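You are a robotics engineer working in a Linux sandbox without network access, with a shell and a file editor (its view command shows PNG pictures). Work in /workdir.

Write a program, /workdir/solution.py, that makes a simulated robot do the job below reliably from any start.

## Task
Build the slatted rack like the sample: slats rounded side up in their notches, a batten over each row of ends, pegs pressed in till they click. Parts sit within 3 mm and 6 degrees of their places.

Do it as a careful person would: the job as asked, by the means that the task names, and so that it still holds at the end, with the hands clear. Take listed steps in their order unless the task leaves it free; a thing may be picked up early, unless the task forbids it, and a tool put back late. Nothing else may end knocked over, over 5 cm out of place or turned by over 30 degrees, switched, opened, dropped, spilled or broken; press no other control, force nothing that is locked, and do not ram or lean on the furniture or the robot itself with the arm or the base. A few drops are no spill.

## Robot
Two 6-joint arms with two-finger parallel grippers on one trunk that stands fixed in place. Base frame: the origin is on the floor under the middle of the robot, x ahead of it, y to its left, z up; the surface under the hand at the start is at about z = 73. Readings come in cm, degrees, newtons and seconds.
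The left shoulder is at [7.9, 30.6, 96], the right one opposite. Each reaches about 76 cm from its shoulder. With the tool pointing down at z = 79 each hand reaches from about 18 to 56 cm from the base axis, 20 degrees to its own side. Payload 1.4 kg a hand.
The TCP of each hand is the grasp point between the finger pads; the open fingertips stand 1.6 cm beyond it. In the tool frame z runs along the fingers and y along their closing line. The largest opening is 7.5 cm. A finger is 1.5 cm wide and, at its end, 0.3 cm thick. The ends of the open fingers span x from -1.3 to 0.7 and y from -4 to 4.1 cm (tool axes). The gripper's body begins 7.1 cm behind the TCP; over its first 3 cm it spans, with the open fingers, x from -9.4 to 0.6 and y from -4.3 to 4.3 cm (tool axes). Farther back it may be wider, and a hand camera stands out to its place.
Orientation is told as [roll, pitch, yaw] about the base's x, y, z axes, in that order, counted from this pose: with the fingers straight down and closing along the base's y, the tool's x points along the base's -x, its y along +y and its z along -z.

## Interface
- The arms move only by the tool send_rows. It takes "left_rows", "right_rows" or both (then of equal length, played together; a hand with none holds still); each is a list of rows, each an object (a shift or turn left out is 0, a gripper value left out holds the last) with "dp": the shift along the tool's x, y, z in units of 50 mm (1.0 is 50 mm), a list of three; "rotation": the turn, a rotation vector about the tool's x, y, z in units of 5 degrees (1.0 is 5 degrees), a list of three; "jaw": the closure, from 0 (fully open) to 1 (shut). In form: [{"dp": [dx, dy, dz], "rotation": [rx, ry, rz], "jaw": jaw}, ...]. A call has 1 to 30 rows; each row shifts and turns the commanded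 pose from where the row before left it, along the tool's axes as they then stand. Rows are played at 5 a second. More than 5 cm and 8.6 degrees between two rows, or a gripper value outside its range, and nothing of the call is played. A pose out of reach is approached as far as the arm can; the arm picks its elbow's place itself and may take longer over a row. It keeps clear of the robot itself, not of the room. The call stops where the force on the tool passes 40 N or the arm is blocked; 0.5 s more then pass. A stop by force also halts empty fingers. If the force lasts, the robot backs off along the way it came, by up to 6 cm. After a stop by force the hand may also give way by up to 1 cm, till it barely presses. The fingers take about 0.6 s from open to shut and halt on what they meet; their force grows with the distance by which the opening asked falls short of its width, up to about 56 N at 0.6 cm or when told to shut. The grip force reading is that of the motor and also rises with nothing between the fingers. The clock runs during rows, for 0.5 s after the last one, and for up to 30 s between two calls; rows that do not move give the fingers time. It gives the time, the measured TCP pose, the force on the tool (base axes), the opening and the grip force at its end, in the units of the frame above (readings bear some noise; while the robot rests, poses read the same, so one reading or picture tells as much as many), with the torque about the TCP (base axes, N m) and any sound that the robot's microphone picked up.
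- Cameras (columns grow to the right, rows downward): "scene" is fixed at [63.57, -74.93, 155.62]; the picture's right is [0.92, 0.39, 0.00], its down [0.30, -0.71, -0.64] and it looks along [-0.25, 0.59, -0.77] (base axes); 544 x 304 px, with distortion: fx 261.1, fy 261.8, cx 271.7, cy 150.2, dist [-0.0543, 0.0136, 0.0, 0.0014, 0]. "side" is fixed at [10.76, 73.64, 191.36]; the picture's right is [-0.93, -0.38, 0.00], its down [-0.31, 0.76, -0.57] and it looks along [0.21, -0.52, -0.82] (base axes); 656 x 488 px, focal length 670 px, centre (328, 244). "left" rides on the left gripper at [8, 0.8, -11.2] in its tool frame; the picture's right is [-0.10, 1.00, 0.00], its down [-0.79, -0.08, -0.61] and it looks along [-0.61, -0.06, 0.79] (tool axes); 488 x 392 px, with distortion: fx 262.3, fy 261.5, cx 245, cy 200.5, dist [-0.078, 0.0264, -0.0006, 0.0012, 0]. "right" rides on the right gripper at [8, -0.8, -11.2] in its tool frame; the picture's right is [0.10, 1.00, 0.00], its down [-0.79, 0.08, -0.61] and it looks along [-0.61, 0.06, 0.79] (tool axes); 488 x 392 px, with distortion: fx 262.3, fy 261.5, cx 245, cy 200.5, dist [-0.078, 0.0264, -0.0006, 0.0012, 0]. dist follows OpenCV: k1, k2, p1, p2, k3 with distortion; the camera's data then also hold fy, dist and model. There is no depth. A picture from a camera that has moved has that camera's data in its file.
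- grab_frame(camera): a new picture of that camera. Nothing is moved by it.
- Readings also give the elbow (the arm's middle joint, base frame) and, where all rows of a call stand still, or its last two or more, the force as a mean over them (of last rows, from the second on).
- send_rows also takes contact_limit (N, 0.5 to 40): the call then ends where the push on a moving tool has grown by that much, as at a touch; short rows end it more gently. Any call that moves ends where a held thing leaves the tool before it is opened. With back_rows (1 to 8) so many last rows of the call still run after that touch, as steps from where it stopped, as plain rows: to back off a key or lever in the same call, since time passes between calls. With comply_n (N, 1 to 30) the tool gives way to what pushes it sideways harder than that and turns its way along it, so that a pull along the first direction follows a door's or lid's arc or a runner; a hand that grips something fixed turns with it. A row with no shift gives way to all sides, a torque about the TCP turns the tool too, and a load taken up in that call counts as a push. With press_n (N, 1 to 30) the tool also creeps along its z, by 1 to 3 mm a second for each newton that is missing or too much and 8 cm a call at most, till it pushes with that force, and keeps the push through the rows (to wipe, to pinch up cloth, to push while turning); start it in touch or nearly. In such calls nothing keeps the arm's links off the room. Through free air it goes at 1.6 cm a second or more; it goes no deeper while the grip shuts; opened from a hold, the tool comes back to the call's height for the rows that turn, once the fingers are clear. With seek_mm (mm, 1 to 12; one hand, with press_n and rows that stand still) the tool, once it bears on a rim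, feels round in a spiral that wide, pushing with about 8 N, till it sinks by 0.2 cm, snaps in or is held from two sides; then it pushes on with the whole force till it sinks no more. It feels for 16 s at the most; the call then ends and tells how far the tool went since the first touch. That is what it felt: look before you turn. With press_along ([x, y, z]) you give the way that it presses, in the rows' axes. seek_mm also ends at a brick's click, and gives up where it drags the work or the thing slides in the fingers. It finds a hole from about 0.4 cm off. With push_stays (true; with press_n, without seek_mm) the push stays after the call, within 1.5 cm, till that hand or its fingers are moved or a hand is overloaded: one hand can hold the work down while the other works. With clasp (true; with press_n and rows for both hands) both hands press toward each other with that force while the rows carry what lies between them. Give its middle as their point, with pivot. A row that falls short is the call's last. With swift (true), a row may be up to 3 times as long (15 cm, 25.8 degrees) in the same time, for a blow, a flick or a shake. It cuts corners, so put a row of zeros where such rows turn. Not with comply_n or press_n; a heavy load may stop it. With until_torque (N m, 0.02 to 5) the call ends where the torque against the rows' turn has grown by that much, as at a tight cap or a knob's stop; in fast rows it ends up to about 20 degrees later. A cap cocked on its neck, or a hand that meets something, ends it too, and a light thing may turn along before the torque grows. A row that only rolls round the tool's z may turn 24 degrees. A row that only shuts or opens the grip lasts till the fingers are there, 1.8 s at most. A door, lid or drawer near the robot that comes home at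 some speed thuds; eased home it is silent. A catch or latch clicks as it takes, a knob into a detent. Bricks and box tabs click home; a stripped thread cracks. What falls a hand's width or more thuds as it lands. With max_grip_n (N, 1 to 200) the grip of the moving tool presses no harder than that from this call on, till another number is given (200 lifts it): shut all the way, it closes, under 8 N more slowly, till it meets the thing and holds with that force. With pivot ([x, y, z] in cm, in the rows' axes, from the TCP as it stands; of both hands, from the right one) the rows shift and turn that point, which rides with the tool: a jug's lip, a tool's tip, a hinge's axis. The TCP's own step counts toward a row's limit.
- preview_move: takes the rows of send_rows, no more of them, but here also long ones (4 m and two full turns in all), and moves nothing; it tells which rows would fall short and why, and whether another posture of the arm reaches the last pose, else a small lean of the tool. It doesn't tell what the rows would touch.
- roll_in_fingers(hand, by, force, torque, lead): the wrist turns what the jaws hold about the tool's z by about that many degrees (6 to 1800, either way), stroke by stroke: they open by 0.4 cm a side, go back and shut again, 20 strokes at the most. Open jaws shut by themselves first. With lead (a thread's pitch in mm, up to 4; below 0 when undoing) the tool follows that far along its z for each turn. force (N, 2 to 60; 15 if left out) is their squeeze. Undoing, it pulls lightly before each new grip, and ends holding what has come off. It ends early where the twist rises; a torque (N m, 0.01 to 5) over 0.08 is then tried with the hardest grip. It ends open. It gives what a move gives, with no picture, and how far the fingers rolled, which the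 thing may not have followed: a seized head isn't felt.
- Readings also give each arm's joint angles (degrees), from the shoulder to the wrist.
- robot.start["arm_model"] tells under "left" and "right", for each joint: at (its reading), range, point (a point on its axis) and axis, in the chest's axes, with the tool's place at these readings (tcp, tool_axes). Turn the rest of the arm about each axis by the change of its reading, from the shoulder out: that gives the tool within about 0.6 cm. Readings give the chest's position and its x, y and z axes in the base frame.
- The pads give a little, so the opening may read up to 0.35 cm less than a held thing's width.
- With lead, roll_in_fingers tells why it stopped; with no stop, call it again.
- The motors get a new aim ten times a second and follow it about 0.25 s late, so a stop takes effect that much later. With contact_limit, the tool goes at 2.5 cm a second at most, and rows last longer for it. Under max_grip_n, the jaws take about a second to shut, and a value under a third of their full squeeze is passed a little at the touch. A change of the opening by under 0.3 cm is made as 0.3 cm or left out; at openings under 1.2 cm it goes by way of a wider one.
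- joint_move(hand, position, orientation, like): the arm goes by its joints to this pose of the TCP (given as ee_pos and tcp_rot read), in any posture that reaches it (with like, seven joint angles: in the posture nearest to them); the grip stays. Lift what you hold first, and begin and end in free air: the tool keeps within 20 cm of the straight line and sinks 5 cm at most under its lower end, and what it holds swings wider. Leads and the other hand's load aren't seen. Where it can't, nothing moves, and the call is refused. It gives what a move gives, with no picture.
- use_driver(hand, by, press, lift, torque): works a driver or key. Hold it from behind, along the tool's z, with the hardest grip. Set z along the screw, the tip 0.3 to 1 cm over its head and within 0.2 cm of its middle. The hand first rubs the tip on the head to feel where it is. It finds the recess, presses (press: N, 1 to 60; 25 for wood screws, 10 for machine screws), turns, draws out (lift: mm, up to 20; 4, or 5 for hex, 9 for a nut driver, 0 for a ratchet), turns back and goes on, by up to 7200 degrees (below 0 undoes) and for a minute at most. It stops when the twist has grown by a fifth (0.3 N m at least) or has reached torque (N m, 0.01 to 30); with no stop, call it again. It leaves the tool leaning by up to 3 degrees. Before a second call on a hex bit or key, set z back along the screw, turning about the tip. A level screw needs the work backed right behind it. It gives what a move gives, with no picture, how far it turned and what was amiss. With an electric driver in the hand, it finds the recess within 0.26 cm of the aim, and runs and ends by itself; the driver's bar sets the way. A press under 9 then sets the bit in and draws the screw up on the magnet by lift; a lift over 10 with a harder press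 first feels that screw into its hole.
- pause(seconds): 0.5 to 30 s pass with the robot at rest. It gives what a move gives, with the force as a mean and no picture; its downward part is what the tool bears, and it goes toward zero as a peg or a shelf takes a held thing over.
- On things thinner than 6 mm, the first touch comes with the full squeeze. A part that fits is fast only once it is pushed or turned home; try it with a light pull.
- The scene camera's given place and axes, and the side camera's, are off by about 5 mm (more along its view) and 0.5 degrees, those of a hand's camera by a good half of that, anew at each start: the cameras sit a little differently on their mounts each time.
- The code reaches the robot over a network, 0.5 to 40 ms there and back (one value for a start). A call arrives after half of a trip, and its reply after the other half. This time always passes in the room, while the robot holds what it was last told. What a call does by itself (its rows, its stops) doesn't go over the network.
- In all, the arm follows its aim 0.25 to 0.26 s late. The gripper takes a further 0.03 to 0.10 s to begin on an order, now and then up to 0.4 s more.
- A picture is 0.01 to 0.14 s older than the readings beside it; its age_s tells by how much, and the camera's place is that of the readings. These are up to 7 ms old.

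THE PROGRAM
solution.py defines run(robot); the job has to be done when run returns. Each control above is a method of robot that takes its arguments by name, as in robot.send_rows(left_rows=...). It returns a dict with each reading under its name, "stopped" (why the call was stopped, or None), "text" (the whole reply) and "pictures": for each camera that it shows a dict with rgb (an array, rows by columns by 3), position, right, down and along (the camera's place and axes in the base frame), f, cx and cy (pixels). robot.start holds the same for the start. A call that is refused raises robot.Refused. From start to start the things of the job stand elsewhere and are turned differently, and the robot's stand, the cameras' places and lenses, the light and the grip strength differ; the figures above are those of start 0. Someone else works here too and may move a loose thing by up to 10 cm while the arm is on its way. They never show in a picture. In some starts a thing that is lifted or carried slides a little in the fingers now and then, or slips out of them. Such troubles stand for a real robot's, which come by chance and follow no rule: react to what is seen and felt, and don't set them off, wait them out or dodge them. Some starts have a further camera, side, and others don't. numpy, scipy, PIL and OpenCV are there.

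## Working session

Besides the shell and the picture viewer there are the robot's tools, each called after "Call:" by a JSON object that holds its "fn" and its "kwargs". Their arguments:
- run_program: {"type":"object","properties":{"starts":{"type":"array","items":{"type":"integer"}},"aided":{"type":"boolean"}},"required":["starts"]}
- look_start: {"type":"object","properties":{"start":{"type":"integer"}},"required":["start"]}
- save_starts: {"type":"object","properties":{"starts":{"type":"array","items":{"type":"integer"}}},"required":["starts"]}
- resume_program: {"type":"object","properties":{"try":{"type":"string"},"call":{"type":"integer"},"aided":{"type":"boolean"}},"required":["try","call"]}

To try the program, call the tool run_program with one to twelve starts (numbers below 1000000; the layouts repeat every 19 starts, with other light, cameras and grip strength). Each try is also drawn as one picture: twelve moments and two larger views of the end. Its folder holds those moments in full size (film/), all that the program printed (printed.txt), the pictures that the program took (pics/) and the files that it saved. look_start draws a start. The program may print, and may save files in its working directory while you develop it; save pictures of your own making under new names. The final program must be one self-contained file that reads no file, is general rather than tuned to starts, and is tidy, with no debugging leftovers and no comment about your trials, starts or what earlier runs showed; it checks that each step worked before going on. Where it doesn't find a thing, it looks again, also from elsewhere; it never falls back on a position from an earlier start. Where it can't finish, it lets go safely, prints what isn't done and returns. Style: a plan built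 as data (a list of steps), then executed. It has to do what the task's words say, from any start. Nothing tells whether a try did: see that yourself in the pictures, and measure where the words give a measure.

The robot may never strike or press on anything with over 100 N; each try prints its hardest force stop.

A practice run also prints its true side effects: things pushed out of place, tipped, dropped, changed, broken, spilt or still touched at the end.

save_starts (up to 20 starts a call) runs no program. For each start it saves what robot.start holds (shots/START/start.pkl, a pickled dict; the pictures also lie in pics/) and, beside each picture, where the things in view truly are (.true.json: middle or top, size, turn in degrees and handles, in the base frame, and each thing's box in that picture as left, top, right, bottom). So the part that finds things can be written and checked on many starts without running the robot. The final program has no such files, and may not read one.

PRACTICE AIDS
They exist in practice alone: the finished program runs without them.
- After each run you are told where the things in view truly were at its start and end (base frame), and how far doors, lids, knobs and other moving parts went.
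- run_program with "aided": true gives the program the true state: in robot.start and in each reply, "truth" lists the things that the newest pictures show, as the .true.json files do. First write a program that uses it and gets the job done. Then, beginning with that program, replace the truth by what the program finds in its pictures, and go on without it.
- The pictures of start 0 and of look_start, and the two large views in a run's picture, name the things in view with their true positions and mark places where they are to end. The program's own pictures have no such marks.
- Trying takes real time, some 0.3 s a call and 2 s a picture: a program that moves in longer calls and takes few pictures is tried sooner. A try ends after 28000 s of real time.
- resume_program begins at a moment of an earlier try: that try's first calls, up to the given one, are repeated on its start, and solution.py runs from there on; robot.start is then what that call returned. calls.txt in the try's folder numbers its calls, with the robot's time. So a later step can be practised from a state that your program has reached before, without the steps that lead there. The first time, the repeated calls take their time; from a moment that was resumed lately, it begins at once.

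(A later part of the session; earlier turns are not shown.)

```bash
cd /workdir && sed -n 1,470p src/f_steps.py
```

```text
# ---------------------------------------------------------------- taking and putting down

HOVER, SPARE = 4.5, 1.3
SLIDES = 0, -0.7, 0.7, -1.4, 1.4, -2.1, 2.1, -2.8, 2.8
TIPS, FINGER_ENDS = np.array([(0, 0, 1.6), (3, 0, 1.6), (0, 3, 1.6)]), box((-1.1, 0.6), [0], [1.6])
WRIST_AND_TIPS = np.vstack([TIPS, (0, 0, -15)])


class Grip:
    """A way to take a lying thing: where along it, and how the hand is turned and leant.

    The fingertips go to a height above the thing's origin. A grip that is askew turns the thing.
    """

    def __init__(self, width, along, yaw, lean, height, cost, skew=0):
        self.width, self.pad, self.yaw, self.lean = width, np.array([along, 0, 0]), yaw, lean
        self.height, self.cost, self.skew = height, cost, skew
        self.opening = width + SPARE + abs(skew) / 16

    def tool(self, thing):
        tool = hand_pose((0, 0, 0), heading(thing.pose) + self.yaw + self.skew, self.lean)
        lowest, pad = apply(tool, ONE_FINGER.corners)[:, 2].min(), apply(thing.pose, self.pad)
        tool[:3, 3] = pad - apply(tool, (-0.2, 0, 0.9))
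        tool[2, 3] = pad[2] + self.height - lowest
        return tool

    def swung(self, thing, share=1):
        """The thing as the closing fingers turn it."""
        pad = apply(thing.pose, self.pad)
        swing = shift(*pad) @ turn("z", share * self.skew) @ shift(*-pad)
        return Thing(thing.kind, swing @ thing.pose)

    def load(self, thing, tool=None):
        """The thing in tool axes, once the closing fingers have squared and centred it."""
        held = inverse(self.tool(thing) if tool is None else tool) @ self.swung(thing).pose
        held[1, :3] = held[1, :3].round()
        rotation = squared_up(held[:3, :3])
        return Thing(thing.kind, pose(rotation, (held[0, 3], -rotation[1] @ self.pad, held[2, 3])))


def slat_grips(width, ends):
    """Grips near the end that points to the camera, so that the slat stays in view."""
    return [Grip(width, sign * along, yaw, lean, 0.1, cost + abs(lean - 22) ** 2 / 60 + abs(skew) / 2, skew)
            for sign, yaw in ((-1, 0), (1, 180)) for along, cost, skew in ends
            for lean in (12, 22, 32, 42, 50)]


SLAT_KINDS = ("green slat", "pale slat")
GRIPS = {kind: slat_grips(WIDTH[kind], ((4, 0, 0), (5, 1, 0), (7.5, 5, 0))) for kind in SLAT_KINDS}
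GRIPS["batten"] = [Grip(WIDTH["batten"], along, yaw, lean, 0.2, abs(lean - 20) / 10)
                   for along, yaw in ((-10.5, 0), (10.5, 180)) for lean in (10, 20, 30, 40)]
GRIPS["peg"] = [Grip(WIDTH["peg"], -0.45, yaw, lean, -0.85, cost)
                for yaw, lean, cost in ((180, -39, 0), (180, -30, 1), (180, -10, 3), (180, 10, 5),
                                        (0, -30, 5), (0, -10, 3), (0, 10, 3), (0, 30, 5))]
# Grips that serve only to lay a thing elsewhere.
ROUGH_GRIPS = {kind: slat_grips(WIDTH[kind], ((0, 0, 0), (7.5, 5, 25), (7.5, 5, -25)))
               for kind in SLAT_KINDS}
ROUGH_GRIPS["batten"] = [Grip(WIDTH["batten"], along, yaw, lean, 0.2, 5)
                         for along in (-5, 0, 5) for yaw in (0, 180) for lean in (0, 20, 40)]
ROUGH_GRIPS["peg"] = [Grip(WIDTH["peg"], -0.45, 180, 30, -0.85, 5)]
ROUGH_GRIPS["peg"] += [Grip(PEG_HEAD + PEG_TIP, (PEG_TIP - PEG_HEAD) / 2, yaw, lean, -0.7, 18)
                       for yaw in (90, 270) for lean in (-10, 10, 25, 38)]
ROUGH_GRIPS["peg"] += [Grip(2 * PEG_SHANK, 2.1, yaw, lean, -0.65, 21)
                       for yaw, lean in ((0, -30), (0, -10), (0, 10), (180, 30))]


def above(where, height=HOVER):
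    return shift(z=height) @ where


def cheapest(options):
    """The option with the least cost (its first entry), or None if none is possible."""
    return min((o for o in options if o and o[0] < np.inf), key=lambda o: o[0], default=None)


def strain(arm, room, tool, opening, fine=False):
    """How awkward a pose is for an arm, the more so if it failed there; infinite if impossible.

    Fine work wants a well bent elbow.
    """
    q = arm.joints_for(tool)
    if q is None:
        return np.inf
    body, fingers = apply(tool, HAND_BODY), apply(tool, finger_points(opening))
    body_gap = min(room.solid_gap(body), body[:, 2].min() - room.table)
    finger_gap = room.solid_gap(fingers)
    if body_gap < 0.4 or finger_gap < 0.05 or (hovering := arm.joints_for(above(tool))) is None:
        return np.inf
    base_gap = min(arm.base_gap(q, opening), arm.base_gap(hovering, opening))
    if base_gap < 0.3:
        return np.inf
    cramp = max(0, 9 - min(arm.slack(q), arm.slack(hovering) + 2)) ** 2 / 5
    cramp += fine * max(0, 65 - np.degrees(q[2])) ** 2 / 25
    tightness = 3 * max(0, 1 - body_gap) + 8 * max(0, 0.4 - finger_gap) + 5 * max(0, 2 - base_gap)
    clutter = 8 * np.clip(0.4 - room.clutter_gap(np.vstack([body, fingers])), 0, 2.5)
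    apart = [norm(apply(tool - old, WRIST_AND_TIPS), axis=1).max() for old in arm.tried]
    failures = 6 * np.exp(-(np.array(apart) / 3) ** 2).sum()
    return cramp + tightness + clutter + failures


def takes(room, thing, ways):
    """Those of the ways (cost, arm, grip) in which a thing can be taken, with their whole cost."""
    for cost, arm, grip in ways:
        cost += strain(arm, room, grip.tool(thing), grip.opening)
        if grip.skew and cost < np.inf:
            cost += 30 * any(room.thing_gap(grip.swung(thing, s)) < 1 for s in (0.4, 0.8, 1.2))
        if cost < np.inf:
            yield cost, arm, grip


def see_loose(bench, arm, thing, slip):
    """Looks at a loose thing and notes where it lies; gives the sight and what it shows."""
    sight, others = arm.look(), bench.things([thing])
    poses = [thing.pose @ shift(slide) for slide in ((0, 1.2, -1.2) if slip > 0.3 else [0])]
    if thing.astray:
        poses.append(bench.lying(thing.kind, *thing.centre[:2], heading(thing.pose)).pose)
    kinds = [thing.kind] + ["edgewise slat"] * (thing.kind == "green slat")
    doubt, reach = lying_doubt(thing, slip), 20 if slip > 0.3 else 7
    seen = best_of((best_fit([sight], Thing(kind, where), others, doubt, reach)
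                    for kind in kinds for where in poses), 0.7)
    if seen.score < (0.25 if thing.kind == "peg" else 0.35):
        bench.mirages.append(thing)
        raise Setback(f"the {thing.kind} is not where it was")
    thing.pose = seen.pose
    return sight, seen


def slat_roll(looks):
    """By how many degrees a slat is rolled off its flat side: only its rounded one has rings."""
    right, middle, left = np.max([ring_marks(*look) for look in looks], axis=0)
    note("rings", marks=np.array([right, middle, left]))
    if middle > 0.09:
        return 0
    return 180 if max(left, right) < 0.09 else 90 if right > left else -90


def look_from_aside(bench, arm, peg, grip):
    """A sight of a peg from across its axis, if the arm gets there."""
    def vantage(yaw, lean):
        return hand_pose(peg.centre + (0, 0, 5.5), heading(peg.pose) + yaw, lean)

    room, grip_yaw = Room(bench), np.radians(grip.yaw)
    best = cheapest((strain(arm, room, vantage(yaw, lean), grip.opening) + abs(lean - 25) / 8
                     + 6 * abs(np.cos(np.radians(yaw))) - np.cos(np.radians(yaw) - grip_yaw), yaw, lean)
                    for yaw in (50, 70, 90, 110, 130, -50, -70, -90, -110, -130) for lean in (10, 25))
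    if best:
        travel(bench, arm, vantage(*best[1:]), grip.opening)
        return [arm.look()]
    return []


def tilt_of(peg):
    return -np.degrees(np.arcsin(peg.pose[2, 0]))


def peg_rest(bench, peg, asides):
    """The tilt of a peg as seen from aside: on its head alone, on its tip too, or over an edge."""
    guesses = (Thing("peg", peg.pose @ turn("y", rest - tilt_of(peg))) for rest in PEG_RESTS)
    fits = [fit(asides, guess, bench.things([peg]), (0.4, 0.4, 0.4, 0.7, 6, 0.7), 10)
            for guess in guesses if asides]
    seen = best_of([Thing("peg", peg.pose, 0.3), *fits])
    note("rest", top=tilt_of(peg), aside=[(round(tilt_of(f), 1), round(f.score, 2)) for f in fits], at=peg.centre)
    tilt = 1.15 * tilt_of(seen)
    return tilt if tilt > PEG_RESTS[1] + 5 else min(PEG_RESTS, key=lambda rest: abs(rest - tilt))


def rest_peg(peg, tilt, sight, floor):
    """Corrects what one sight tells badly, a peg's tilt and distance, by how it rests on a floor."""
    height = floor - apply(turn("y", tilt), peg.shape.solids[0])[:, 2].min()
    ray = peg.centre - sight.pose[:3, 3]
    lifted = shift(*ray / ray[2] * (height - peg.centre[2])) @ peg.pose
    peg.pose = lifted @ turn("y", tilt - tilt_of(peg))


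def shuts_on(arm, load, width, gently=False):
    """Shuts the fingers on a load; opens them again unless they meet something of its width."""
    opening, arm.load = arm.opening, load
    if gently:
        arm.grip(0, max_grip_n=3)
    arm.grip(0, max_grip_n=200)
    if not -0.5 < arm.opening - width < 0.25:
        arm.load = None
        arm.grip(opening)
    return arm.load is not None


def pick(bench, arm, thing, grip):
    """Takes a loose thing. A slat that is found off its flat side is rolled over instead."""
    is_peg = thing.kind == "peg"
    arm.tried.append(grip.tool(thing))
    asides = look_from_aside(bench, arm, thing, grip) if is_peg else []
    travel(bench, arm, above(grip.tool(thing)), grip.opening)
    looks = [see_loose(bench, arm, thing, 0.7)]
    if Room(bench, [thing]).solid_gap(apply(grip.tool(thing), HAND_BODY)) < 0.1:
        raise Setback(f"the hand has no room at the {thing.kind}")
    arm.move([above(grip.tool(thing), 2.4)], EASY)
    looks.append(see_loose(bench, arm, thing, 0.3))
    roll = slat_roll(looks) if thing.kind in SLAT_KINDS else 0
    tool = grip.tool(thing)
    arm.settle(above(tool, 0.5), TIPS, 0.2)
    arm.move([above(tool, -0.7 if is_peg else -0.4 * thing.astray)], touching=True)
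    if arm.upthrust > 10:
        arm.push(TIPS[0], 4)
    if is_peg and not thing.astray:
        floor = apply(arm.tool, FINGER_ENDS)[:, 2].min()
        rest_peg(thing, peg_rest(bench, thing, asides), looks[1][0], floor)
    width = SLAT_TOP if abs(roll) == 90 else grip.width
    if not shuts_on(arm, grip.load(thing, arm.tool), width, gently=grip.skew):
        raise Setback(f"the fingers missed the {thing.kind}")
    bench.loose.remove(thing)
    arm.load = grip.load(thing, arm.tool)
    arm.move([above(tool, 1), above(tool)], 0.3, touching=thing.astray)
    if roll:
        roll_over(bench, arm, roll)
        raise Setback(f"a {thing.kind} lay off its flat side")
    see_load(bench, arm, arm.look(), settled=False)


def see_load(bench, arm, sight, settled=True):
    """Notes how the load lies in the fingers, seeking along it if it seems to have slid.

    Tells whether it was seen, as far as it should be in view.
    """
    def slid_by(length):
        guess = Thing(held.kind, held.pose @ shift(length))
        slid = fit([sight], guess, others, (0.3, 0.1, 0.05, 0.5, 0.15, 0.5), 10)
        slid.score *= 0.75 if length else 1
        return slid

    held, others = Thing(arm.load.kind, sight.tool @ arm.load.pose), bench.things()
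    seen = fit([sight], held, others, (0.1, 0.03, 0.1, 0.3, 0.5, 0.1), 4) if settled else held
    if settled and seen.certainty is None:
        return True
    if seen.score < 0.6:
        slid = best_of(map(slid_by, SLIDES), 0.6)
        seen = slid if slid.score > seen.score + 0.1 else seen
    if held.kind == "peg":
        camera = sight.pose[:3, 3]
        ray = seen.centre - camera
        seen.pose[:3, 3] = camera + ray * norm(held.centre - camera) / norm(ray)
    if seen.score > 0.2:
        arm.load.pose = inverse(sight.tool) @ seen.pose
    return seen.score > 0.2


def open_up(arm, spare=SPARE):
    arm.load = None
    arm.grip(arm.opening + 0.1 + spare)


def lift_off(arm):
    arm.move([above(arm.tool, 1.8), above(arm.tool)], 0.3, touching=True)


def laying(bench, load, spot):
    """The tool's pose when it lays its load down as the thing at a spot lies."""
    tool = spot.pose @ inverse(load.pose)
    points = apply(tool, np.vstack([apply(load.pose, load.shape.corners), FINGER_ENDS]))
    return above(tool, bench.table - points[:, 2].min())


def put_down(bench, arm, tool):
    """Lays the load on the table, and lets go of it even if it meets the table early."""
    travel(bench, arm, above(tool))
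    try:
        arm.move([above(tool, 0.6)], 0.3, touching=True)
        arm.move([above(tool, -0.1)], touching=True)
        bench.loose.append(Thing(arm.load.kind, arm.tool @ arm.load.pose, 1.0))
    finally:
        open_up(arm)
    lift_off(arm)


def free_spots(bench, room, kind, near):
    """A thing of this kind laid in turn at each free spot of the table, the nearest first."""
    spots = floor_grid(WORK_AREA, 4, 1).reshape(-1, 3)
    spots = spots[(spots @ bench.outline.T).max(1) < -3, :2]
    spots = spots[norm(spots - near[:2], axis=1).argsort()]
    for (x, y), yaw in itertools.product(spots, range(0, 360, 30)):
        thing = bench.lying(kind, x, y, yaw)
        points = apply(thing.pose, thing.shape.points[::4])
        if bench.overstep(points) < 0 and not bench.is_in_frame(thing.centre):
            if min(room.thing_gap(thing), room.clutter_gap(points)) > 2:
                yield thing


def lay_aside(bench, arm):
    """Puts what an arm holds on a free spot of the table nearby, flat if the hand can do that."""
    room, options = Room(bench), []
    for flat in free_spots(bench, room, arm.load.kind, arm.tool[:3, 3]):
        aslant = Thing(flat.kind, hand_pose(flat.centre, heading(flat.pose), 15) @ arm.load.pose)
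        for cost, spot in ((20, aslant), (0, flat)):
            tool = laying(bench, arm.load, spot)
            options.append((cost + strain(arm, room, tool, arm.opening + SPARE, fine=True), tool))
        if options[-1][0] < 5:
            break
    best = cheapest(options)
    if not best:
        raise Setback(f"there is no room to put the {arm.load.kind} down")
    put_down(bench, arm, best[1])


def roll_over(bench, arm, roll):
    """Lets a slat go just over the table, with the hand rolled so that it tips toward its flat side."""
    def tools():
        for spot in free_spots(bench, room, arm.load.kind, arm.tool[:3, 3]):
            for angle in (80, -80) if roll == 180 else [-np.sign(roll) * 55]:
                tool = spot.pose @ turn("x", angle) @ inverse(arm.load.pose)
                tool = above(tool, bench.table - min(apply(tool, held)[:, 2].min(),
                                                     apply(tool, HAND_BODY)[:, 2].min() - 1))
                if max(strain(arm, room, tool @ shift(z=-back), opening) for back in (0, 3)) < 6:
                    yield tool

    room, opening = Room(bench), arm.opening + SPARE
    held = np.vstack([apply(arm.load.pose, arm.load.shape.corners), finger_points(opening)])
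    tool = next(tools(), None)
    if tool is None:
        raise Setback(f"there is no room to roll the {arm.load.kind} over")
    travel(bench, arm, above(tool))
    arm.move([above(tool, 0.6)], 0.3, touching=True)
    arm.move([tool], touching=True)
    open_up(arm)
    arm.move([tool @ shift(z=-3)], 0.3, touching=True)
    lift_off(arm)


def any_ways(bench, room, thing):
    """The ways (cost, arm, grip) to take a thing only to lay it elsewhere, the cheapest first."""
    ways = [(grip.cost / 3, arm, grip) for arm in bench.arms
            for grip in GRIPS[thing.kind] + ROUGH_GRIPS[thing.kind]]
    return sorted(takes(room, thing, ways), key=lambda way: way[0])


def topple(bench, peg):
    """Pushes over a peg that stands on its head, with the side of the shut fingers."""
    def stroke(yaw, side):
        return [hand_pose(peg.centre + (0, 0, 4.4), yaw, 15) @ shift(y=side * y) for y in (-2, 3)]

    def cost(arm, yaw, side):
        start, end = stroke(yaw, side)
        landing = (peg.centre + end[:3, 3] - start[:3, 3] + (0, 0, 1))[None]
        space = min(room.solid_gap(landing), room.clutter_gap(landing), -bench.overstep(landing), 6)
        return strain(arm, room, start, 0) + strain(arm, room, end, 0) - space

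    room = Room(bench, [peg])
    ways = itertools.product(bench.arms, range(-90, 91, 30), (1, -1))
    best = cheapest((cost(*way), *way) for way in ways)
    if best:
        _, arm, yaw, side = best
        travel(bench, arm, above(stroke(yaw, side)[0]), 0)
        see_loose(bench, arm, peg, 0.7)
        start, end = stroke(yaw, side)
        arm.move([start, end, above(end)], 0.3, touching=True)
        raise Setback("a peg stood on its head")


def put_right(bench, _):
    """Takes the topmost of the parts that are astray and lays it on the table."""
    thing = max((thing for thing in bench.loose if thing.astray), key=lambda t: t.centre[2])
    if thing.kind == "standing peg":
        topple(bench, thing)
    else:
        for _, arm, grip in any_ways(bench, Room(bench, [thing]), thing):
            note("stray", kind=thing.kind, at=thing.centre, yaw=grip.yaw, lean=grip.lean)
            pick(bench, arm, thing, grip)
            return lay_aside(bench, arm)
    bench.mirages.append(thing)
    raise Setback(f"a {thing.kind} lies where the fingers cannot take it")


def handier_spot(bench, thing, wanted, lane):
    """The cheapest way (cost, arm, grip, thing, spot) to lay a thing where a wanted way takes it.

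    The next best spot is one where the wanted arm can take it somehow, to lay it anew.
    """
    room, later = Room(bench, [thing]), Room(bench, [thing], lane)
    ways, options = any_ways(bench, room, thing)[:6], []
    somehow = [(wanted[0][0] + 25, wanted[0][1], grip) for grip in GRIPS[thing.kind]]
    front = apply(bench.frame.pose, (-FRAME_HALF[0] - 5, 0, 0))
    for spot in itertools.islice(free_spots(bench, room, thing.kind, front), 900 * bool(ways)):
        then = cheapest(takes(later, spot, wanted)) if later.thing_gap(spot) > 1.9 else None
        extras = [option[0] - ways[0][0] - wanted[0][0] for option in options]
        if not then and min(extras, default=np.inf) > 28:
            then = cheapest(takes(room, spot, somehow))
        first = then and cheapest(
            (cost + strain(arm, room, laying(bench, grip.load(thing), spot), grip.opening), arm, grip)
            for cost, arm, grip in ways)
        if first:
            options.append((first[0] + then[0], *first[1:], thing, spot))
        if sum(extra < 10 for extra in extras) > 8:
            break
    return cheapest(options)


def best_seat(bench, arm, room, seats, load):
    """The seat (of the pairs of cost and pose) to which an arm best brings a load."""
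    def effort(seat):
        tool = bench.frame.pose @ seat @ inverse(load.pose)
        return strain(arm, room, tool, WIDTH[load.kind], fine=load.kind == "peg")

    return cheapest((cost + effort(seat), seat) for cost, seat in seats)


def seating_ways(bench, kind, seats):
    """The ways (cost, arm, grip) to bring a part to a seat, however it rests; the cheapest first."""
    room, rests = Room(bench, bench.loose), PEG_RESTS if kind == "peg" else [0]
    ways = []
    for arm, grip in itertools.product(bench.arms, GRIPS[kind]):
        loads = (grip.load(Thing(kind, turn("y", rest))) for rest in rests)
        options = [best_seat(bench, arm, room, seats, load) for load in loads]
        if all(options):
            ways.append((grip.cost + max(cost for cost, _ in options), arm, grip))
    return sorted(ways, key=lambda way: way[0])


def make_handy(bench, parts, wanted, lane=0):
    """The best way (arm, grip, thing) to take one of these parts; it is laid anew if that pays."""
    def direct_ways(rank, thing):
        room = Room(bench, [thing], lane)
        if not lane or room.thing_gap(thing) > 1.2:
            for cost, arm, grip in takes(room, thing, wanted):
                yield cost + 2 * rank + 20 * (thing.score < SURE), arm, grip, thing

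    for relays in range(4):
        way, relay = cheapest(way for part in enumerate(parts) for way in direct_ways(*part)), None
        if wanted and (not way or way[0] > wanted[0][0] + 10 + 10 * relays):
            relay = cheapest(handier_spot(bench, thing, wanted[:5], lane) for thing in parts[-2:])
        if way and not (relay and relay[0] + 8 < way[0]):
            note("fetch", side=way[1].side, cost=way[0], least=wanted[0][0], along=way[2].pad[0], yaw=way[2].yaw, lean=way[2].lean, at=way[3].centre, lane=lane)
            return way[1:]
        if not relay:
            break
        _, arm, grip, thing, spot = relay
        note("relay", side=arm.side, cost=relay[0], direct=way and way[0], yaw=grip.yaw, lean=grip.lean, skew=grip.skew, at=thing.centre, to=spot.centre, heading=heading(spot.pose))
        pick(bench, arm, thing, grip)
        put_down(bench, arm, laying(bench, arm.load, spot))
        parts = [bench.loose[-1]]
    raise Setback("no part can be brought to its place")


def loose_parts(bench, kind):
    """The loose parts of a kind, from right to left."""
    return sorted((thing for thing in bench.loose if thing.kind == kind), key=lambda t: t.centre[1])


def fetch(bench, kind, seats):
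    """Takes a part so that one of the seats is in reach; gives the arm and the seat."""
    arm, grip, thing = make_handy(bench, loose_parts(bench, kind), seating_ways(bench, kind, seats))
    pick(bench, arm, thing, grip)
    seat = best_seat(bench, arm, Room(bench), seats, arm.load)
    if not seat:
        raise Setback(f"the {kind} lies badly in the fingers")
    arm.tried.append(holding_at(bench, arm, seat[1]))
    return arm, seat[1]


# ---------------------------------------------------------------- working by eye

FRAME_SLIPS = [shift(x, y) for x, y in ((0, 0), (1, 0), (-1, 0), (0, 1), (0, -1), (2, 0), (-2, 0))]
FRAME_SLIPS += [shift(x) @ turn("z", yaw) for x in (0, 1.5, -1.5) for yaw in (4, -4)]


def see_frame(bench, sight, moved=None):
    """Fits the frame, together with the battens on it unless they have just been moved."""
    def slipped(slip):
        seen = fit_frame(bench, sight, bench.frame.pose @ slip,
                         (0.5, 0.5, 0.4, 1.2, 1.2, 1.2), 10, riding)
        seen.score *= 1 if slip is FRAME_SLIPS[0] else 0.75
        return seen
```

```bash
cd /workdir && cat tmp/sh.py tmp/st.py; python tmp/sh.py 041_start35:79,80,78 k=1 cols=3 2>&1 | tail -3
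```

```text
"""python tmp/sh.py RUN:N ... [k=1 cols=3]"""
exec(open('/workdir/tmp/log.py').read().split("if __name__")[0])
opt=dict(k=1,cols=3,crop=None,refit=False)
for a in sys.argv[1:]:
    if '=' in a: opt[a.split('=')[0]]=eval(a.split('=')[1])
ims=[]
for a in sys.argv[1:]:
    if ':' in a:
        run,ns=a.split(':')
        ims+=[shown(run,int(n),opt['k'],opt['crop'],opt['refit']) for n in ns.split(',')]
mosaic(ims,min(opt['cols'],len(ims)))
exec(open('/workdir/tmp/log.py').read().split("if __name__")[0])
np.set_printoptions(precision=1,suppress=True,linewidth=200)
class R:
    class Refused(Exception): pass
    def __init__(s,st): s.start=st
    def grab_frame(s,camera): return s.start
def bench_at(run,shot):
    L,_=load(run); b=Bench(R(L[0]['start'])); S=[e for e in L if e['tag']=='place' and e['shot']<=shot][-1]['state']; named={p.name:p for p in PLACES}
    for a,(values,lead,drive) in zip(b.arms,S['arms']): a.errors.values,a.lead,a.drive=values,lead,drive
    b.frame,b.built=Thing('frame',S['frame']),{named[n]:w for n,w in S['built'].items()}; b.clicked={named[n] for n in S['clicked']}
    b.loose,b.table,b.outline,b.site=[Thing(*t,1) for t in S['loose']],S['table'],S['outline'],S['site']
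    b.clutter=[e for e in L if e['tag']=='stock' and e['shot']<=shot][-1]['clutter']
    return b,L
```

View /workdir/tmp/a.png

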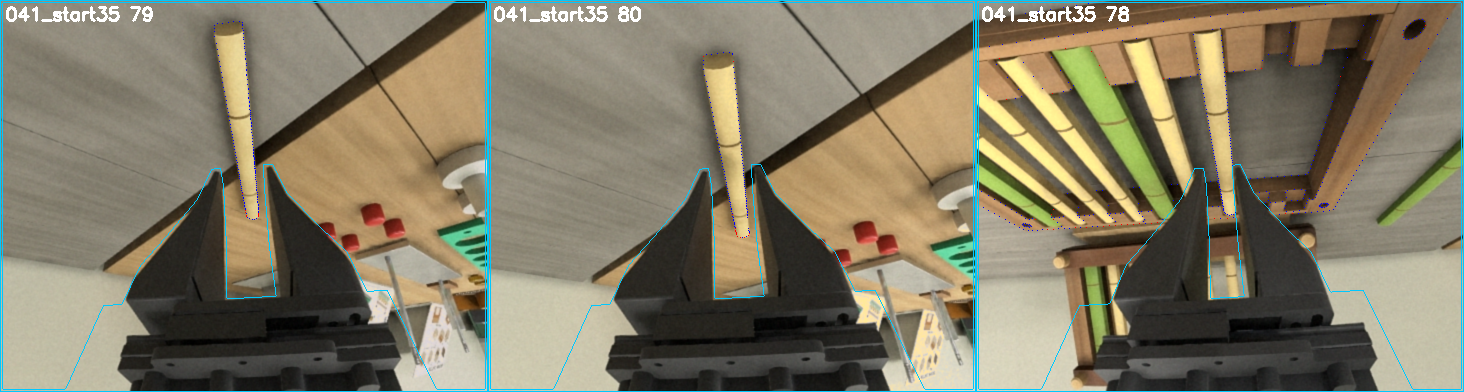

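```bash
cd /workdir && sed -n 470,904p src/f_steps.py; cat src/g_plan.py
```

```text
    riding = [place for place in BATTEN_PLACES if place is not moved]
    seen = best_of(map(slipped, FRAME_SLIPS), 0.42)
    if seen.score < 0.25:
        raise Setback("the frame is not where it was")
    bench.frame.pose = seen.pose


def watch(bench, arm):
    """Looks at the frame and the load together; gives the load's pose in the frame's axes."""
    sight = arm.look()
    see_frame(bench, sight)
    if not see_load(bench, arm, sight):
        raise Setback(f"the {arm.load.kind} is not to be seen in the fingers")
    return inverse(bench.frame.pose) @ sight.tool @ arm.load.pose


def holding_at(bench, arm, where):
    """The tool's pose when its load is at a pose in the frame's axes."""
    return bench.frame.pose @ where @ inverse(arm.load.pose)


def steer(bench, arm, where, points, tolerance):
    """Brings these points of the load to where they belong, by eye."""
    for _ in range(3):
        now = watch(bench, arm)
        note("steer", miss=apply(now, points) - apply(where, points))
        if within(tolerance, now, where, points):
            return
        arm.settle(holding_at(bench, arm, where), apply(arm.load.pose, points), 0.8 * np.array(tolerance))


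# ---------------------------------------------------------------- the slats

SLAT_ENDS, NOTCH_DEPTH = box((-SLAT_HALF, SLAT_HALF), [0], [0]), FRAME_TOP - NOTCH_FLOOR


def seat_slat(bench, place):
    """Dips the near end into its notch, draws it against the wall and lowers the far end."""
    arm, seat = fetch(bench, place.kind, [(0, above(place.pose, 0.4) @ turn("z", flip)) for flip in (0, 180)])

    def slat(ahead, near, far):
        slope = turn("y", np.degrees((near - far) / (2 * SLAT_HALF)))
        return shift(ahead, 0, (near + far) / 2) @ place.pose @ slope @ pose(seat[:3, :3])

    start = slat(0.4, NOTCH_DEPTH + 0.4, NOTCH_DEPTH + 1.5)
    travel(bench, arm, holding_at(bench, arm, above(start, 1.5)))
    for _ in range(5):
        steer(bench, arm, start, SLAT_ENDS, (0.35, 0.15, 0.3))
        way = (slat(0.4, 0.5, NOTCH_DEPTH + 0.4), slat(-0.5, 0.5, NOTCH_DEPTH + 0.4),
               slat(-0.5, 0.35, 0), slat(0, 0.15, 0.1))
        arm.move([holding_at(bench, arm, where) for where in way], touching=True)
        miss = apply(watch(bench, arm), SLAT_ENDS) - apply(slat(0, 0, 0), SLAT_ENDS)
        note("peck", miss=miss)
        if miss[:, 2].max() < NOTCH_DEPTH - 0.4:
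            break
        arm.move([holding_at(bench, arm, where) for where in (way[0], start)], touching=True)
    else:
        raise Setback("the slat does not go into its notches")
    open_up(arm, 0.5)
    lift_off(arm)
    sight = arm.look()
    see_frame(bench, sight)
    bench.built[place] = place.pose
    if not see_built(bench, [sight], place, *SLAT_CHECK, least=0.5):
        del bench.built[place]
        raise Setback(f"the {place.name} does not lie in its notches")


# ---------------------------------------------------------------- the battens

BATTEN_HOLES, DECK = box((-HOLE_Y, HOLE_Y), [0], [0]), FRAME_TOP + BATTEN_TOP
FINGERTIP = Shape(finger_solids(0, FINGER[:2]), (1, 1, 1), gap=0.1)
VANTAGES = [((-7, 0, 16), -15, 3), ((-9, 3, 16), -20, 8), ((-12, 8, 15), -25, 15), ((-16, 10, 13), -25, 25)]
PUSH_Y = 11.6                    # between the two outermost slats


def batten_holes(bench, place):
    """Where the right and the left hole of a batten are, in the frame's axes."""
    holes = apply(bench.built[place], BATTEN_HOLES)
    return holes[holes[:, 1].argsort()]


def move_holes(bench, place, holes):
    """Notes that a batten has been moved so that its holes are about here."""
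    along = holes[1] - holes[0]
    yaw = np.degrees(np.arctan2(along[1], along[0]))
    bench.built[place] = shift(*holes.mean(0)[:2], FRAME_TOP) @ turn("z", yaw)


def survey_batten(bench, arm, place, slip):
    """Notes how a batten lies, from where the camera has the whole frame in view."""
    bench.level_frame()
    room, vantages = Room(bench), [bench.frame.pose @ sided(arm, *where) for where in VANTAGES]
    costs = [rank + strain(arm, room, tool, 0) for rank, tool in enumerate(vantages)]
    travel(bench, arm, vantages[np.argmin(costs)])
    sight = arm.look()
    for doubt, reach in ((slip, 20 if slip > 0.3 else 7), (0.1, 3)):
        see_frame(bench, sight, place)
        if not see_built(bench, [sight], place, (doubt, doubt, 0.02, 0.1, 0.05, 3 * doubt), reach):
            raise Setback(f"the {place.name} is not where it was")
    note("batten", miss=batten_holes(bench, place) - apply(place.pose, BATTEN_HOLES))


def touching_pose(point, way, yaw, lean):
    """The tool's pose when its fingers, going this way with their tips at a point, meet a batten."""
    tool = hand_pose((0, 0, 0), yaw, lean)
    tips = apply(tool, FINGERTIP.corners[FINGERTIP.corners[:, 2] > 1])
    tip = tips[tips @ way > (tips @ way).max() - 0.2].mean(0)
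    points = apply(tool, FINGERTIP.points) - tip
    overhang = (points[points[:, 2] < DECK - point[2]] @ way).max()
    return shift(*point - tip - overhang * way) @ tool


def next_push(bench, place):
    """The point, direction and length of the push that a batten needs most, in the frame's axes."""
    holes = batten_holes(bench, place) + (0, 0, BATTEN_TOP / 2)
    lack = apply(place.pose, BATTEN_HOLES) - holes
    along = (holes[1] - holes[0]) / (2 * HOLE_Y)
    end = abs(lack[:, 0]).argmax()
    if abs(lack[end, 0]) < min(0.5, abs(lack[0, 1])):
        way = along * np.sign(lack[0, 1])
        return holes.mean(0) - BATTEN_HALF * way, way, abs(lack[0, 1])
    way = np.array([along[1], -along[0], 0]) * np.sign(lack[end, 0])
    side = holes[end] - way * WIDTH["batten"] / 2
    point = side + along * (np.sign(side[1]) * PUSH_Y - side[1]) / along[1]
    length = min(abs(lack[end, 0]), abs(lack[1 - end, 0]) + 2.5)
    return point, np.array([np.sign(way[0]), 0, 0]), length * (HOLE_Y + PUSH_Y) / (2 * HOLE_Y)


def shove(bench, place, point, way, length, opening=0, carried=()):
    """Pushes on a batten's side with the fingers; gives the arm and how far it got."""
    def stroke(yaw, lean):
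        touch = touching_pose(point, way, yaw, lean)
        return [bench.frame.pose @ shift(*way * distance) @ touch for distance in (-0.7, length)]

    def cost(arm, yaw, lean):
        strains = (strain(arm, room, tool, opening) for room, tool in zip(rooms, stroke(yaw, lean)))
        return sum(strains) + (abs(yaw) * (1 + opening) + lean) / 20 + 5 * (lean < 0)

    rooms, rise = (Room(bench, [place]), Room(bench, [place, *carried])), DECK + 2 - point[2]
    free = [arm for arm in bench.arms if not arm.load]
    best = cheapest((cost(*way), *way) for way in
                    itertools.product(free, range(-75, 76, 15), (-8, 8, 20, 30, 40, 50)))
    if not best:
        raise Setback(f"the {place.name} is out of reach")
    _, arm, yaw, lean = best
    note("push", side=arm.side, cost=best[0], yaw=yaw, lean=lean, point=point, way=way, length=length)
    travel(bench, arm, above(stroke(yaw, lean)[0], rise), opening)
    see_frame(bench, arm.look())
    start, end = stroke(yaw, lean)
    if carried:
        arm.settle(above(start, 1.5), TIPS[:1], 0.2)
    arm.settle(start, TIPS[:1], 0.15)
    shares = np.linspace(0, 1 - 0.05 / (length + 0.7), 2 + int(length / 3))[1:]
    arm.move([blend(start, end, share) for share in shares], touching=length > 1)
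    lack = apply(end - arm.tool, TIPS[0]) @ bench.frame.pose[:3, :3] @ way
    back = blend(end, start, (0.7 + max(lack, 0)) / (length + 0.7))
    arm.move([back, above(back, rise)], 0.3, touching=bool(carried))
    return arm, length - lack


def push_batten(bench, place):
    point, way, length = next_push(bench, place)
    arm, length = shove(bench, place, point, way, length)
    holes = batten_holes(bench, place)
    levered = (holes[:, 1] * point[1] > 0) * 2 * HOLE_Y / (HOLE_Y + PUSH_Y)
    shares = np.ones(2) if abs(way[1]) > 0.5 else levered
    move_holes(bench, place, holes + shares[:, None] * length * way)
    survey_batten(bench, arm, place, 0.5)


def is_over_holes(bench, place, tolerance=1.2):
    """Whether a batten lies so near its place that a peg's tip can draw it there."""
    if place not in bench.built:
        return False
    return abs(batten_holes(bench, place) - apply(place.pose, BATTEN_HOLES)).max() < tolerance


def align_batten(bench, place):
    for pushes in range(20):
        if is_over_holes(bench, place, 0.35 if pushes < 10 else 0.6):
            return
        push_batten(bench, place)
    raise Setback(f"the {place.name} does not come over its holes")


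def lay_batten(bench, place):
    """Lays a batten across the frame as near to its place as the hand reaches; pushes it home."""
    arm = bench.arms[0]
    if place not in bench.built:
        shorts = np.arange(0, 13, 1.5) if place.pose[0, 3] > 0 else [0]
        seats = [(short / 2, shift(-short, 0, 0.1) @ place.pose @ turn("z", flip))
                 for short in shorts for flip in (0, 180)]
        arm, seat = fetch(bench, "batten", seats)
        travel(bench, arm, holding_at(bench, arm, above(seat, 2.5)))
        steer(bench, arm, above(seat, 0.4), BATTEN_HOLES, (0.2, 0.2, 0.4))
        arm.move([holding_at(bench, arm, above(seat, -0.2))], touching=True)
        bench.built[place] = above(seat, -0.1)
        open_up(arm)
        lift_off(arm)
    survey_batten(bench, arm, place, 0.4)
    align_batten(bench, place)


# ---------------------------------------------------------------- the pegs

PEG_POINT = np.array([(PEG_TIP, 0, 0)])
HOME = PEG_TIP - PEG_HEAD                       # the depth of a peg's tip once it has clicked
GENTLE, FIRM, GIVE = (2, 5, 9), (12, 15, 18, 21, 24, 27, 30, 33), 0.033         # N, N, cm per N
FEELING = [(0, 0), (0.22, 0), (-0.22, 0), (0, 0.2), (0, -0.2), (0.44, 0), (-0.44, 0), (0, 0),
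           (0.22, 0.22), (-0.22, -0.22), (0.22, -0.22), (-0.22, 0.22)]          # ahead, aside
PECKS = 0, 0.25, -0.25, 0, 0.5, -0.5, 0.75
HEAD_GRIPS = [Grip(WIDTH["peg"], 0, yaw, lean, -0.4, abs(lean - 10) / 5 + abs(yaw) / 60)
              for yaw in range(-45, 46, 15) for lean in (4, 10, 16, 22, 28, 35)]


def tip_of(bench, arm):
    """Where the tip of a held peg is, in the frame's axes."""
    return apply(inverse(bench.frame.pose) @ arm.tool @ arm.load.pose, PEG_POINT)[0]


def bear_down(bench, arm, force):
    """Pushes a held peg down; gives how far its tip then is below the top of the battens."""
    arm.push(apply(arm.load.pose, PEG_POINT)[0], force)
    note("tip", force=force, at=np.r_[abs(tip_of(bench, arm)[:2]) - (HOLE_X, HOLE_Y), tip_of(bench, arm)[2] - DECK])
    return DECK - tip_of(bench, arm)[2] - GIVE * force


def sinks_in(bench, arm):
    """Whether a held peg enters the frame under a gentle push, which is then eased off."""
    first, *_, pushed, eased = [bear_down(bench, arm, force) for force in (*GENTLE, 0)]
    if pushed < BATTEN_TOP / 2:
        raise Setback("the peg has left the batten's hole")
    return max(pushed, eased) > np.clip(first, BATTEN_TOP - 0.2, BATTEN_TOP + 0.2) + 0.3


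def comes_free(arm, lift):
    """Lifts a held peg a little; tells whether the frame did not hold on to it."""
    arm.move([above(arm.tool, lift)], touching=True)
    note("pull", lift=lift, force=arm.reply[f"{arm.side}_ft_force"])
    return arm.upthrust > -3.5


def leave_peg(bench, arm):
    """Lets go of a peg that stands in the frame, and notes how deep it is."""
    tip = tip_of(bench, arm)
    place = min(PEG_PLACES, key=lambda place: norm(place.pose[:2, 3] - tip[:2]))
    bench.built[place] = above(place.pose, 0 if arm.clicked else max(0.2, tip[2] - DECK + HOME))
    bench.clicked |= {place} if arm.clicked else set()
    open_up(arm)


def drive_home(bench, arm):
    """Pushes a peg that has entered the frame harder and harder till it clicks, and leaves it."""
    most = arm.strength(arm.q, apply(arm.load.pose, PEG_POINT)[0])
    for force in np.minimum(FIRM, most):
        bear_down(bench, arm, force)
        if arm.clicked or force == most:
            break
    for share in (0.5, 0):
        bear_down(bench, arm, share * force)
    note("home", q3=np.degrees(arm.q[2]), clicked=arm.clicked, most=most, force=force)
    leave_peg(bench, arm)
    lift_off(arm)


def peg_at(seat, spot, depth):
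    """The pose of a peg, turned like its seat, with its tip this far below the battens' top."""
    return pose(seat[:3, :3], (*spot, DECK + PEG_TIP - depth))


def hand_axes(arm, seat):
    """The directions ahead of and aside from a hand that holds a peg at a seat."""
    ahead = np.cross((seat @ inverse(arm.load.pose))[:3, 1], (0, 0, 1))[:2]
    return np.array([ahead, (-ahead[1], ahead[0])]) / norm(ahead)


def dip(bench, arm, where, depth):
    """Brings a held peg exactly to a pose, and lowers it from there."""
    tool = holding_at(bench, arm, where)
    arm.move([tool], touching=True)
    arm.settle(tool, apply(arm.load.pose, PEG_POINT), (0.12, 0.12, 0.3))
    arm.move([above(tool, -depth)], touching=True)


def enter_batten(bench, arm, place, seat):
    """Pecks at the batten till a held peg's tip is in its hole; gives by how much it aimed off."""
    (batten,), end = place.rests_on, int(place.pose[1, 3] > 0)
    for error in np.outer(PECKS, hand_axes(arm, seat)[0]):
        aim = batten_holes(bench, batten)[end, :2] + error
        travel(bench, arm, holding_at(bench, arm, peg_at(seat, aim, -2.5)))
        steer(bench, arm, peg_at(seat, aim, -0.6), PEG_POINT, (0.15, 0.15, 0.25))
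        dip(bench, arm, peg_at(seat, aim, -0.6), 1.05)
        note("dip", at=tip_of(bench, arm) - (*aim, DECK), error=error)
        if bear_down(bench, arm, 3) > 0.4:
            holes = batten_holes(bench, batten)
            holes[end, :2] = place.pose[:2, 3]
            move_holes(bench, batten, holes)
            return error
        arm.move([above(arm.tool, 1), above(arm.tool, 2.5)], touching=True)
        survey_batten(bench, arm, batten, 0.5)
        if not is_over_holes(bench, batten):
            align_batten(bench, batten)
    raise Setback("the peg does not go into the batten's hole")


def enter_frame(bench, arm, seat, spot):
    """Feels about a spot for the frame's hole, with a held peg's tip in the batten."""
    for offset in FEELING @ hand_axes(arm, seat):
        dip(bench, arm, peg_at(seat, spot + offset, 0.7), 0.7)
        if sinks_in(bench, arm) or not comes_free(arm, 0.45):
            return
    if comes_free(arm, 1):
        lift_off(arm)
        raise Setback("the peg does not go into the frame's hole")


def peg_seats(place):
    """The poses of a peg at its place, with costs that favour a view toward the frame's middle."""
    seats = [above(place.pose, 0.25) @ turn("x", angle) for angle in range(0, 360, 15)]
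    outward = place.pose[:2, 3] / norm(place.pose[:2, 3])
    return [(2.5 * (1 - seat[:2, 2] @ outward), seat) for seat in seats]


def set_peg(bench, place):
    """Stands a peg through the batten into the frame, and pushes it in as far as the hand can."""
    survey_batten(bench, bench.arms[int(place.pose[1, 3] > 0)], place.rests_on[0], 0.4)
    if not is_over_holes(bench, place.rests_on[0]):
        return
    arm, seat = fetch(bench, "peg", peg_seats(place))
    arm.clicked = False
    error = enter_batten(bench, arm, place, seat)
    enter_frame(bench, arm, seat, place.pose[:2, 3] + 0.7 * error)
    drive_home(bench, arm)


def see_peg(bench, arm, place):
    """Looks at a peg in its hole; gives how far its head stands off the batten."""
    sight = arm.look()
    see_frame(bench, sight)
    see_built(bench, [sight], place, *CHECKS["peg"])
    note("peg", miss=bench.built[place][:3, 3] - place.pose[:3, 3])
    return bench.built[place][2, 3] - place.pose[2, 3]


def press_peg(bench, place):
    """Takes a peg that has not clicked by its head from above, where a hand pushes hardest."""
    def head():
        return Thing("peg", bench.frame.pose @ shift(*bench.built[place][:3, 3]))

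    ways = [(grip.cost, arm, grip) for arm in bench.arms for grip in HEAD_GRIPS]
    way = cheapest(takes(Room(bench, [place]), head(), ways))
    if not way:
        raise Setback(f"the {place.name} is out of reach")
    _, arm, grip = way
    note("press", side=arm.side, cost=way[0], yaw=grip.yaw, lean=grip.lean)
    arm.tried.append(grip.tool(head()))
    travel(bench, arm, above(grip.tool(head()), 3), grip.opening)
    see_peg(bench, arm, place)
    arm.move([above(grip.tool(head()), 1.2)], 0.3)
    arm.settle(grip.tool(head()), TIPS[:1], 0.15)
    arm.clicked = False
    load = Thing("peg", inverse(arm.tool) @ bench.frame.pose @ bench.built[place])
    if not shuts_on(arm, load, grip.width):
        del bench.built[place]
        raise Setback(f"the {place.name} is not in its hole")
    arm.load.pose = inverse(arm.tool) @ bench.frame.pose @ bench.built[place]
    if max(bear_down(bench, arm, force) for force in GENTLE) < BATTEN_TOP + 0.3:
        bear_down(bench, arm, 0)
        enter_frame(bench, arm, bench.built[place], place.pose[:2, 3])
    drive_home(bench, arm)
    if place not in bench.clicked and see_peg(bench, arm, place) > 0.25:
        raise Setback(f"the {place.name} did not click")
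    bench.clicked.add(place)


# ---------------------------------------------------------------- the frame

EASY_REACH, LEEWAY, STROKE = 47.0, 3.0, 9.0      # of a hand; of the frame's place; of a slide
DRAG_GIVE = 2.0
FRONT_EDGE = box([-FRAME_HALF[0]], np.linspace(-FRAME_HALF[1], FRAME_HALF[1], 30), [1])


def wanted_draw(bench, without=()):
    """How much nearer the pegs that have yet to click should be, as far as there is room."""
    heads = [apply(bench.frame.pose, p.pose[:3, 3]) for p in PEG_PLACES if p not in bench.clicked]
    reaches = [min(norm((head - arm.chain.points[0])[:2]) for arm in bench.arms) for head in heads]
    room, draw = Room(bench, [bench.frame, *bench.built, *without]), 0
    while draw < min(max(reaches, default=0) - EASY_REACH, STROKE - drawn_by(bench)):
        edge = apply(bench.frame.pose @ shift(-draw), FRONT_EDGE)
        if min(room.solid_gap(edge) - 0.5, room.clutter_gap(edge)) < 1.5:
            break
        draw += 0.5
    return draw


def slide_rack(bench, distance):
    """Slides the rack away from the robot, or toward it, by the middle of the pinned near batten.

    To draw it, the fingers straddle the middle slat. They aim further by what the arm gives way.
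    """
    place, before = BATTEN_PLACES[1], drawn_by(bench)
    way = np.sign(distance) * (inverse(bench.frame.pose) @ bench.site)[:3, 0]
    point = np.array([-HOLE_X - np.sign(distance) * 1.4, 0, NOTCH_FLOOR + 0.2])
    opening = (WIDTH["green slat"] + 1.2) * (distance < 0)
    arm, length = shove(bench, place, point, way, abs(distance) + DRAG_GIVE, opening,
                        [bench.frame, *bench.built])
    bench.frame.pose = bench.frame.pose @ shift(*way * length)
    survey_batten(bench, arm, place, 0.3)
    if abs(drawn_by(bench) - before) < 1:
        raise Setback("the rack does not slide")


def drawn_by(bench):
    """How much nearer to the robot than at first the frame stands."""
    return -apply(inverse(bench.site), bench.frame.centre)[0]


def lay_out_peg(bench, place):
    """Sees to it that a peg will lie handy for a far place's arm once the rack is drawn near."""
    end = int(place.pose[1, 3] > 0)
    wanted = [(grip.cost, bench.arms[end], grip) for grip in GRIPS["peg"][:2]]
    outermost = loose_parts(bench, "peg")[::1 - 2 * end][:1]
    make_handy(bench, outermost, wanted, wanted_draw(bench, bench.loose))
    bench.laid_out.add(place)


def draw_rack_near(bench, _):
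    slide_rack(bench, -wanted_draw(bench))


def push_rack_back(bench, _):
    slide_rack(bench, min(drawn_by(bench) - 0.7, STROKE))


# ---------------------------------------------------------------- the plan

def is_stuck(bench, arm):
    """Whether a held peg is so deep at one of the frame's holes that it may be in it."""
    tip = abs(tip_of(bench, arm))
    return norm(tip[:2] - (HOLE_X, HOLE_Y)) < 1.5 and tip[2] < FRAME_TOP + 0.2


def clear_hands(bench):
    """Lays down whatever is held and parks both arms."""
    for arm in bench.arms:
        if arm.load:
            arm.grip(0, max_grip_n=200)
        if arm.load and arm.opening < 0.25:
            open_up(arm)
        if arm.load and arm.load.kind == "peg" and is_stuck(bench, arm):
            leave_peg(bench, arm)
        if arm.aim is None or arm.tool[2, 3] < bench.table + 9:
            arm.back_off(bench.table + 12)
        if arm.load:
            lay_aside(bench, arm)
    for arm in bench.arms:
        if bench.site is None:
            arm.go_by_joints(arm.parking)
        else:
            travel(bench, arm, arm.parking)


def is_tidy(bench, _):
    return not any(thing.astray for thing in bench.loose)


def is_in(bench, place):
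    return place in bench.built


def is_laid(bench, place):
    """Whether a batten is over its holes, or pinned by a peg at each of them."""
    pegs = [peg for peg in PEG_PLACES if place in peg.rests_on]
    return is_over_holes(bench, place) or all(peg in bench.built for peg in pegs)


def has_clicked(bench, place):
    return place in bench.clicked


def is_laid_out(bench, place):
    return place in bench.laid_out or place in bench.built or drawn_by(bench) > LEEWAY


def is_near(bench, _):
    return wanted_draw(bench) < LEEWAY


def is_back(bench, _):
    return drawn_by(bench) < LEEWAY


def peg_steps(places):
    return [step for place in places
            for step in ((set_peg, place, is_in), (press_peg, place, has_clicked))]


# Each step is an action, the place that it works on, and the test of whether it is done.
PLAN = ([(put_right, RACK, is_tidy)]
        + [(seat_slat, place, is_in) for place in SLAT_PLACES]
        + [(lay_batten, place, is_laid) for place in BATTEN_PLACES]
        + peg_steps(PEG_PLACES[2:])
        + [(lay_out_peg, place, is_laid_out) for place in reversed(PEG_PLACES[:2])]
        + [(draw_rack_near, RACK, is_near)]
        + peg_steps(PEG_PLACES[:2])
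        + [(push_rack_back, RACK, is_back)])
MOST_TRIES = {"lay_out_peg": 3, "draw_rack_near": 4}         # of steps that only ease the work
PATIENCE = 7                         # rounds that may pass without getting further


def steps_left(bench):
    if bench.outline is None:
        return [step[:2] for step in PLAN]
    return [(action, place) for action, place, is_done in PLAN if not is_done(bench, place)
            and bench.tries[action, place] < MOST_TRIES.get(action.__name__, np.inf)]


def work_round(bench):
    """Takes stock and does the steps that are left; tells whether there were none."""
    clear_hands(bench)
    take_stock(bench)
    for count in range(2 * len(PLAN)):
        if not steps_left(bench):
            return count == 0
        action, place = steps_left(bench)[0]
        bench.tries[action, place] += 1
        action(bench, place)
        bench.level_frame()
        for arm in bench.arms:
            arm.tried = []
    return False


def attempt(action, bench):
    """What an action gives, or None after a setback."""
    try:
        return action(bench)
    except (Setback, bench.arms[0].robot.Refused) as setback:
        print("Setback:", setback)
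        return None


def wind_up(bench):
    """Leaves the hands empty and parked, and the rack where it stood; tells whether that is so."""
    clear_hands(bench)
    if bench.tries[draw_rack_near, RACK] and not is_back(bench, RACK):
        push_rack_back(bench, RACK)
        return False
    return True


def run(robot):
    """Works through the plan till a fresh look finds every step done."""
    bench, most, idle_rounds = Bench(robot), 0, 0
    while idle_rounds < PATIENCE and not attempt(work_round, bench):
        done = len(bench.built) + len(bench.clicked)
        most, idle_rounds = max(most, done), 0 if done > most else idle_rounds + 1
    if not any(attempt(wind_up, bench) for _ in range(4)):
        attempt(clear_hands, bench)
    undone = [f"{action.__name__} ({place.name})" for action, place in steps_left(bench)]
    print("Not done: " + ", ".join(undone) if undone else "The rack is built.")
```

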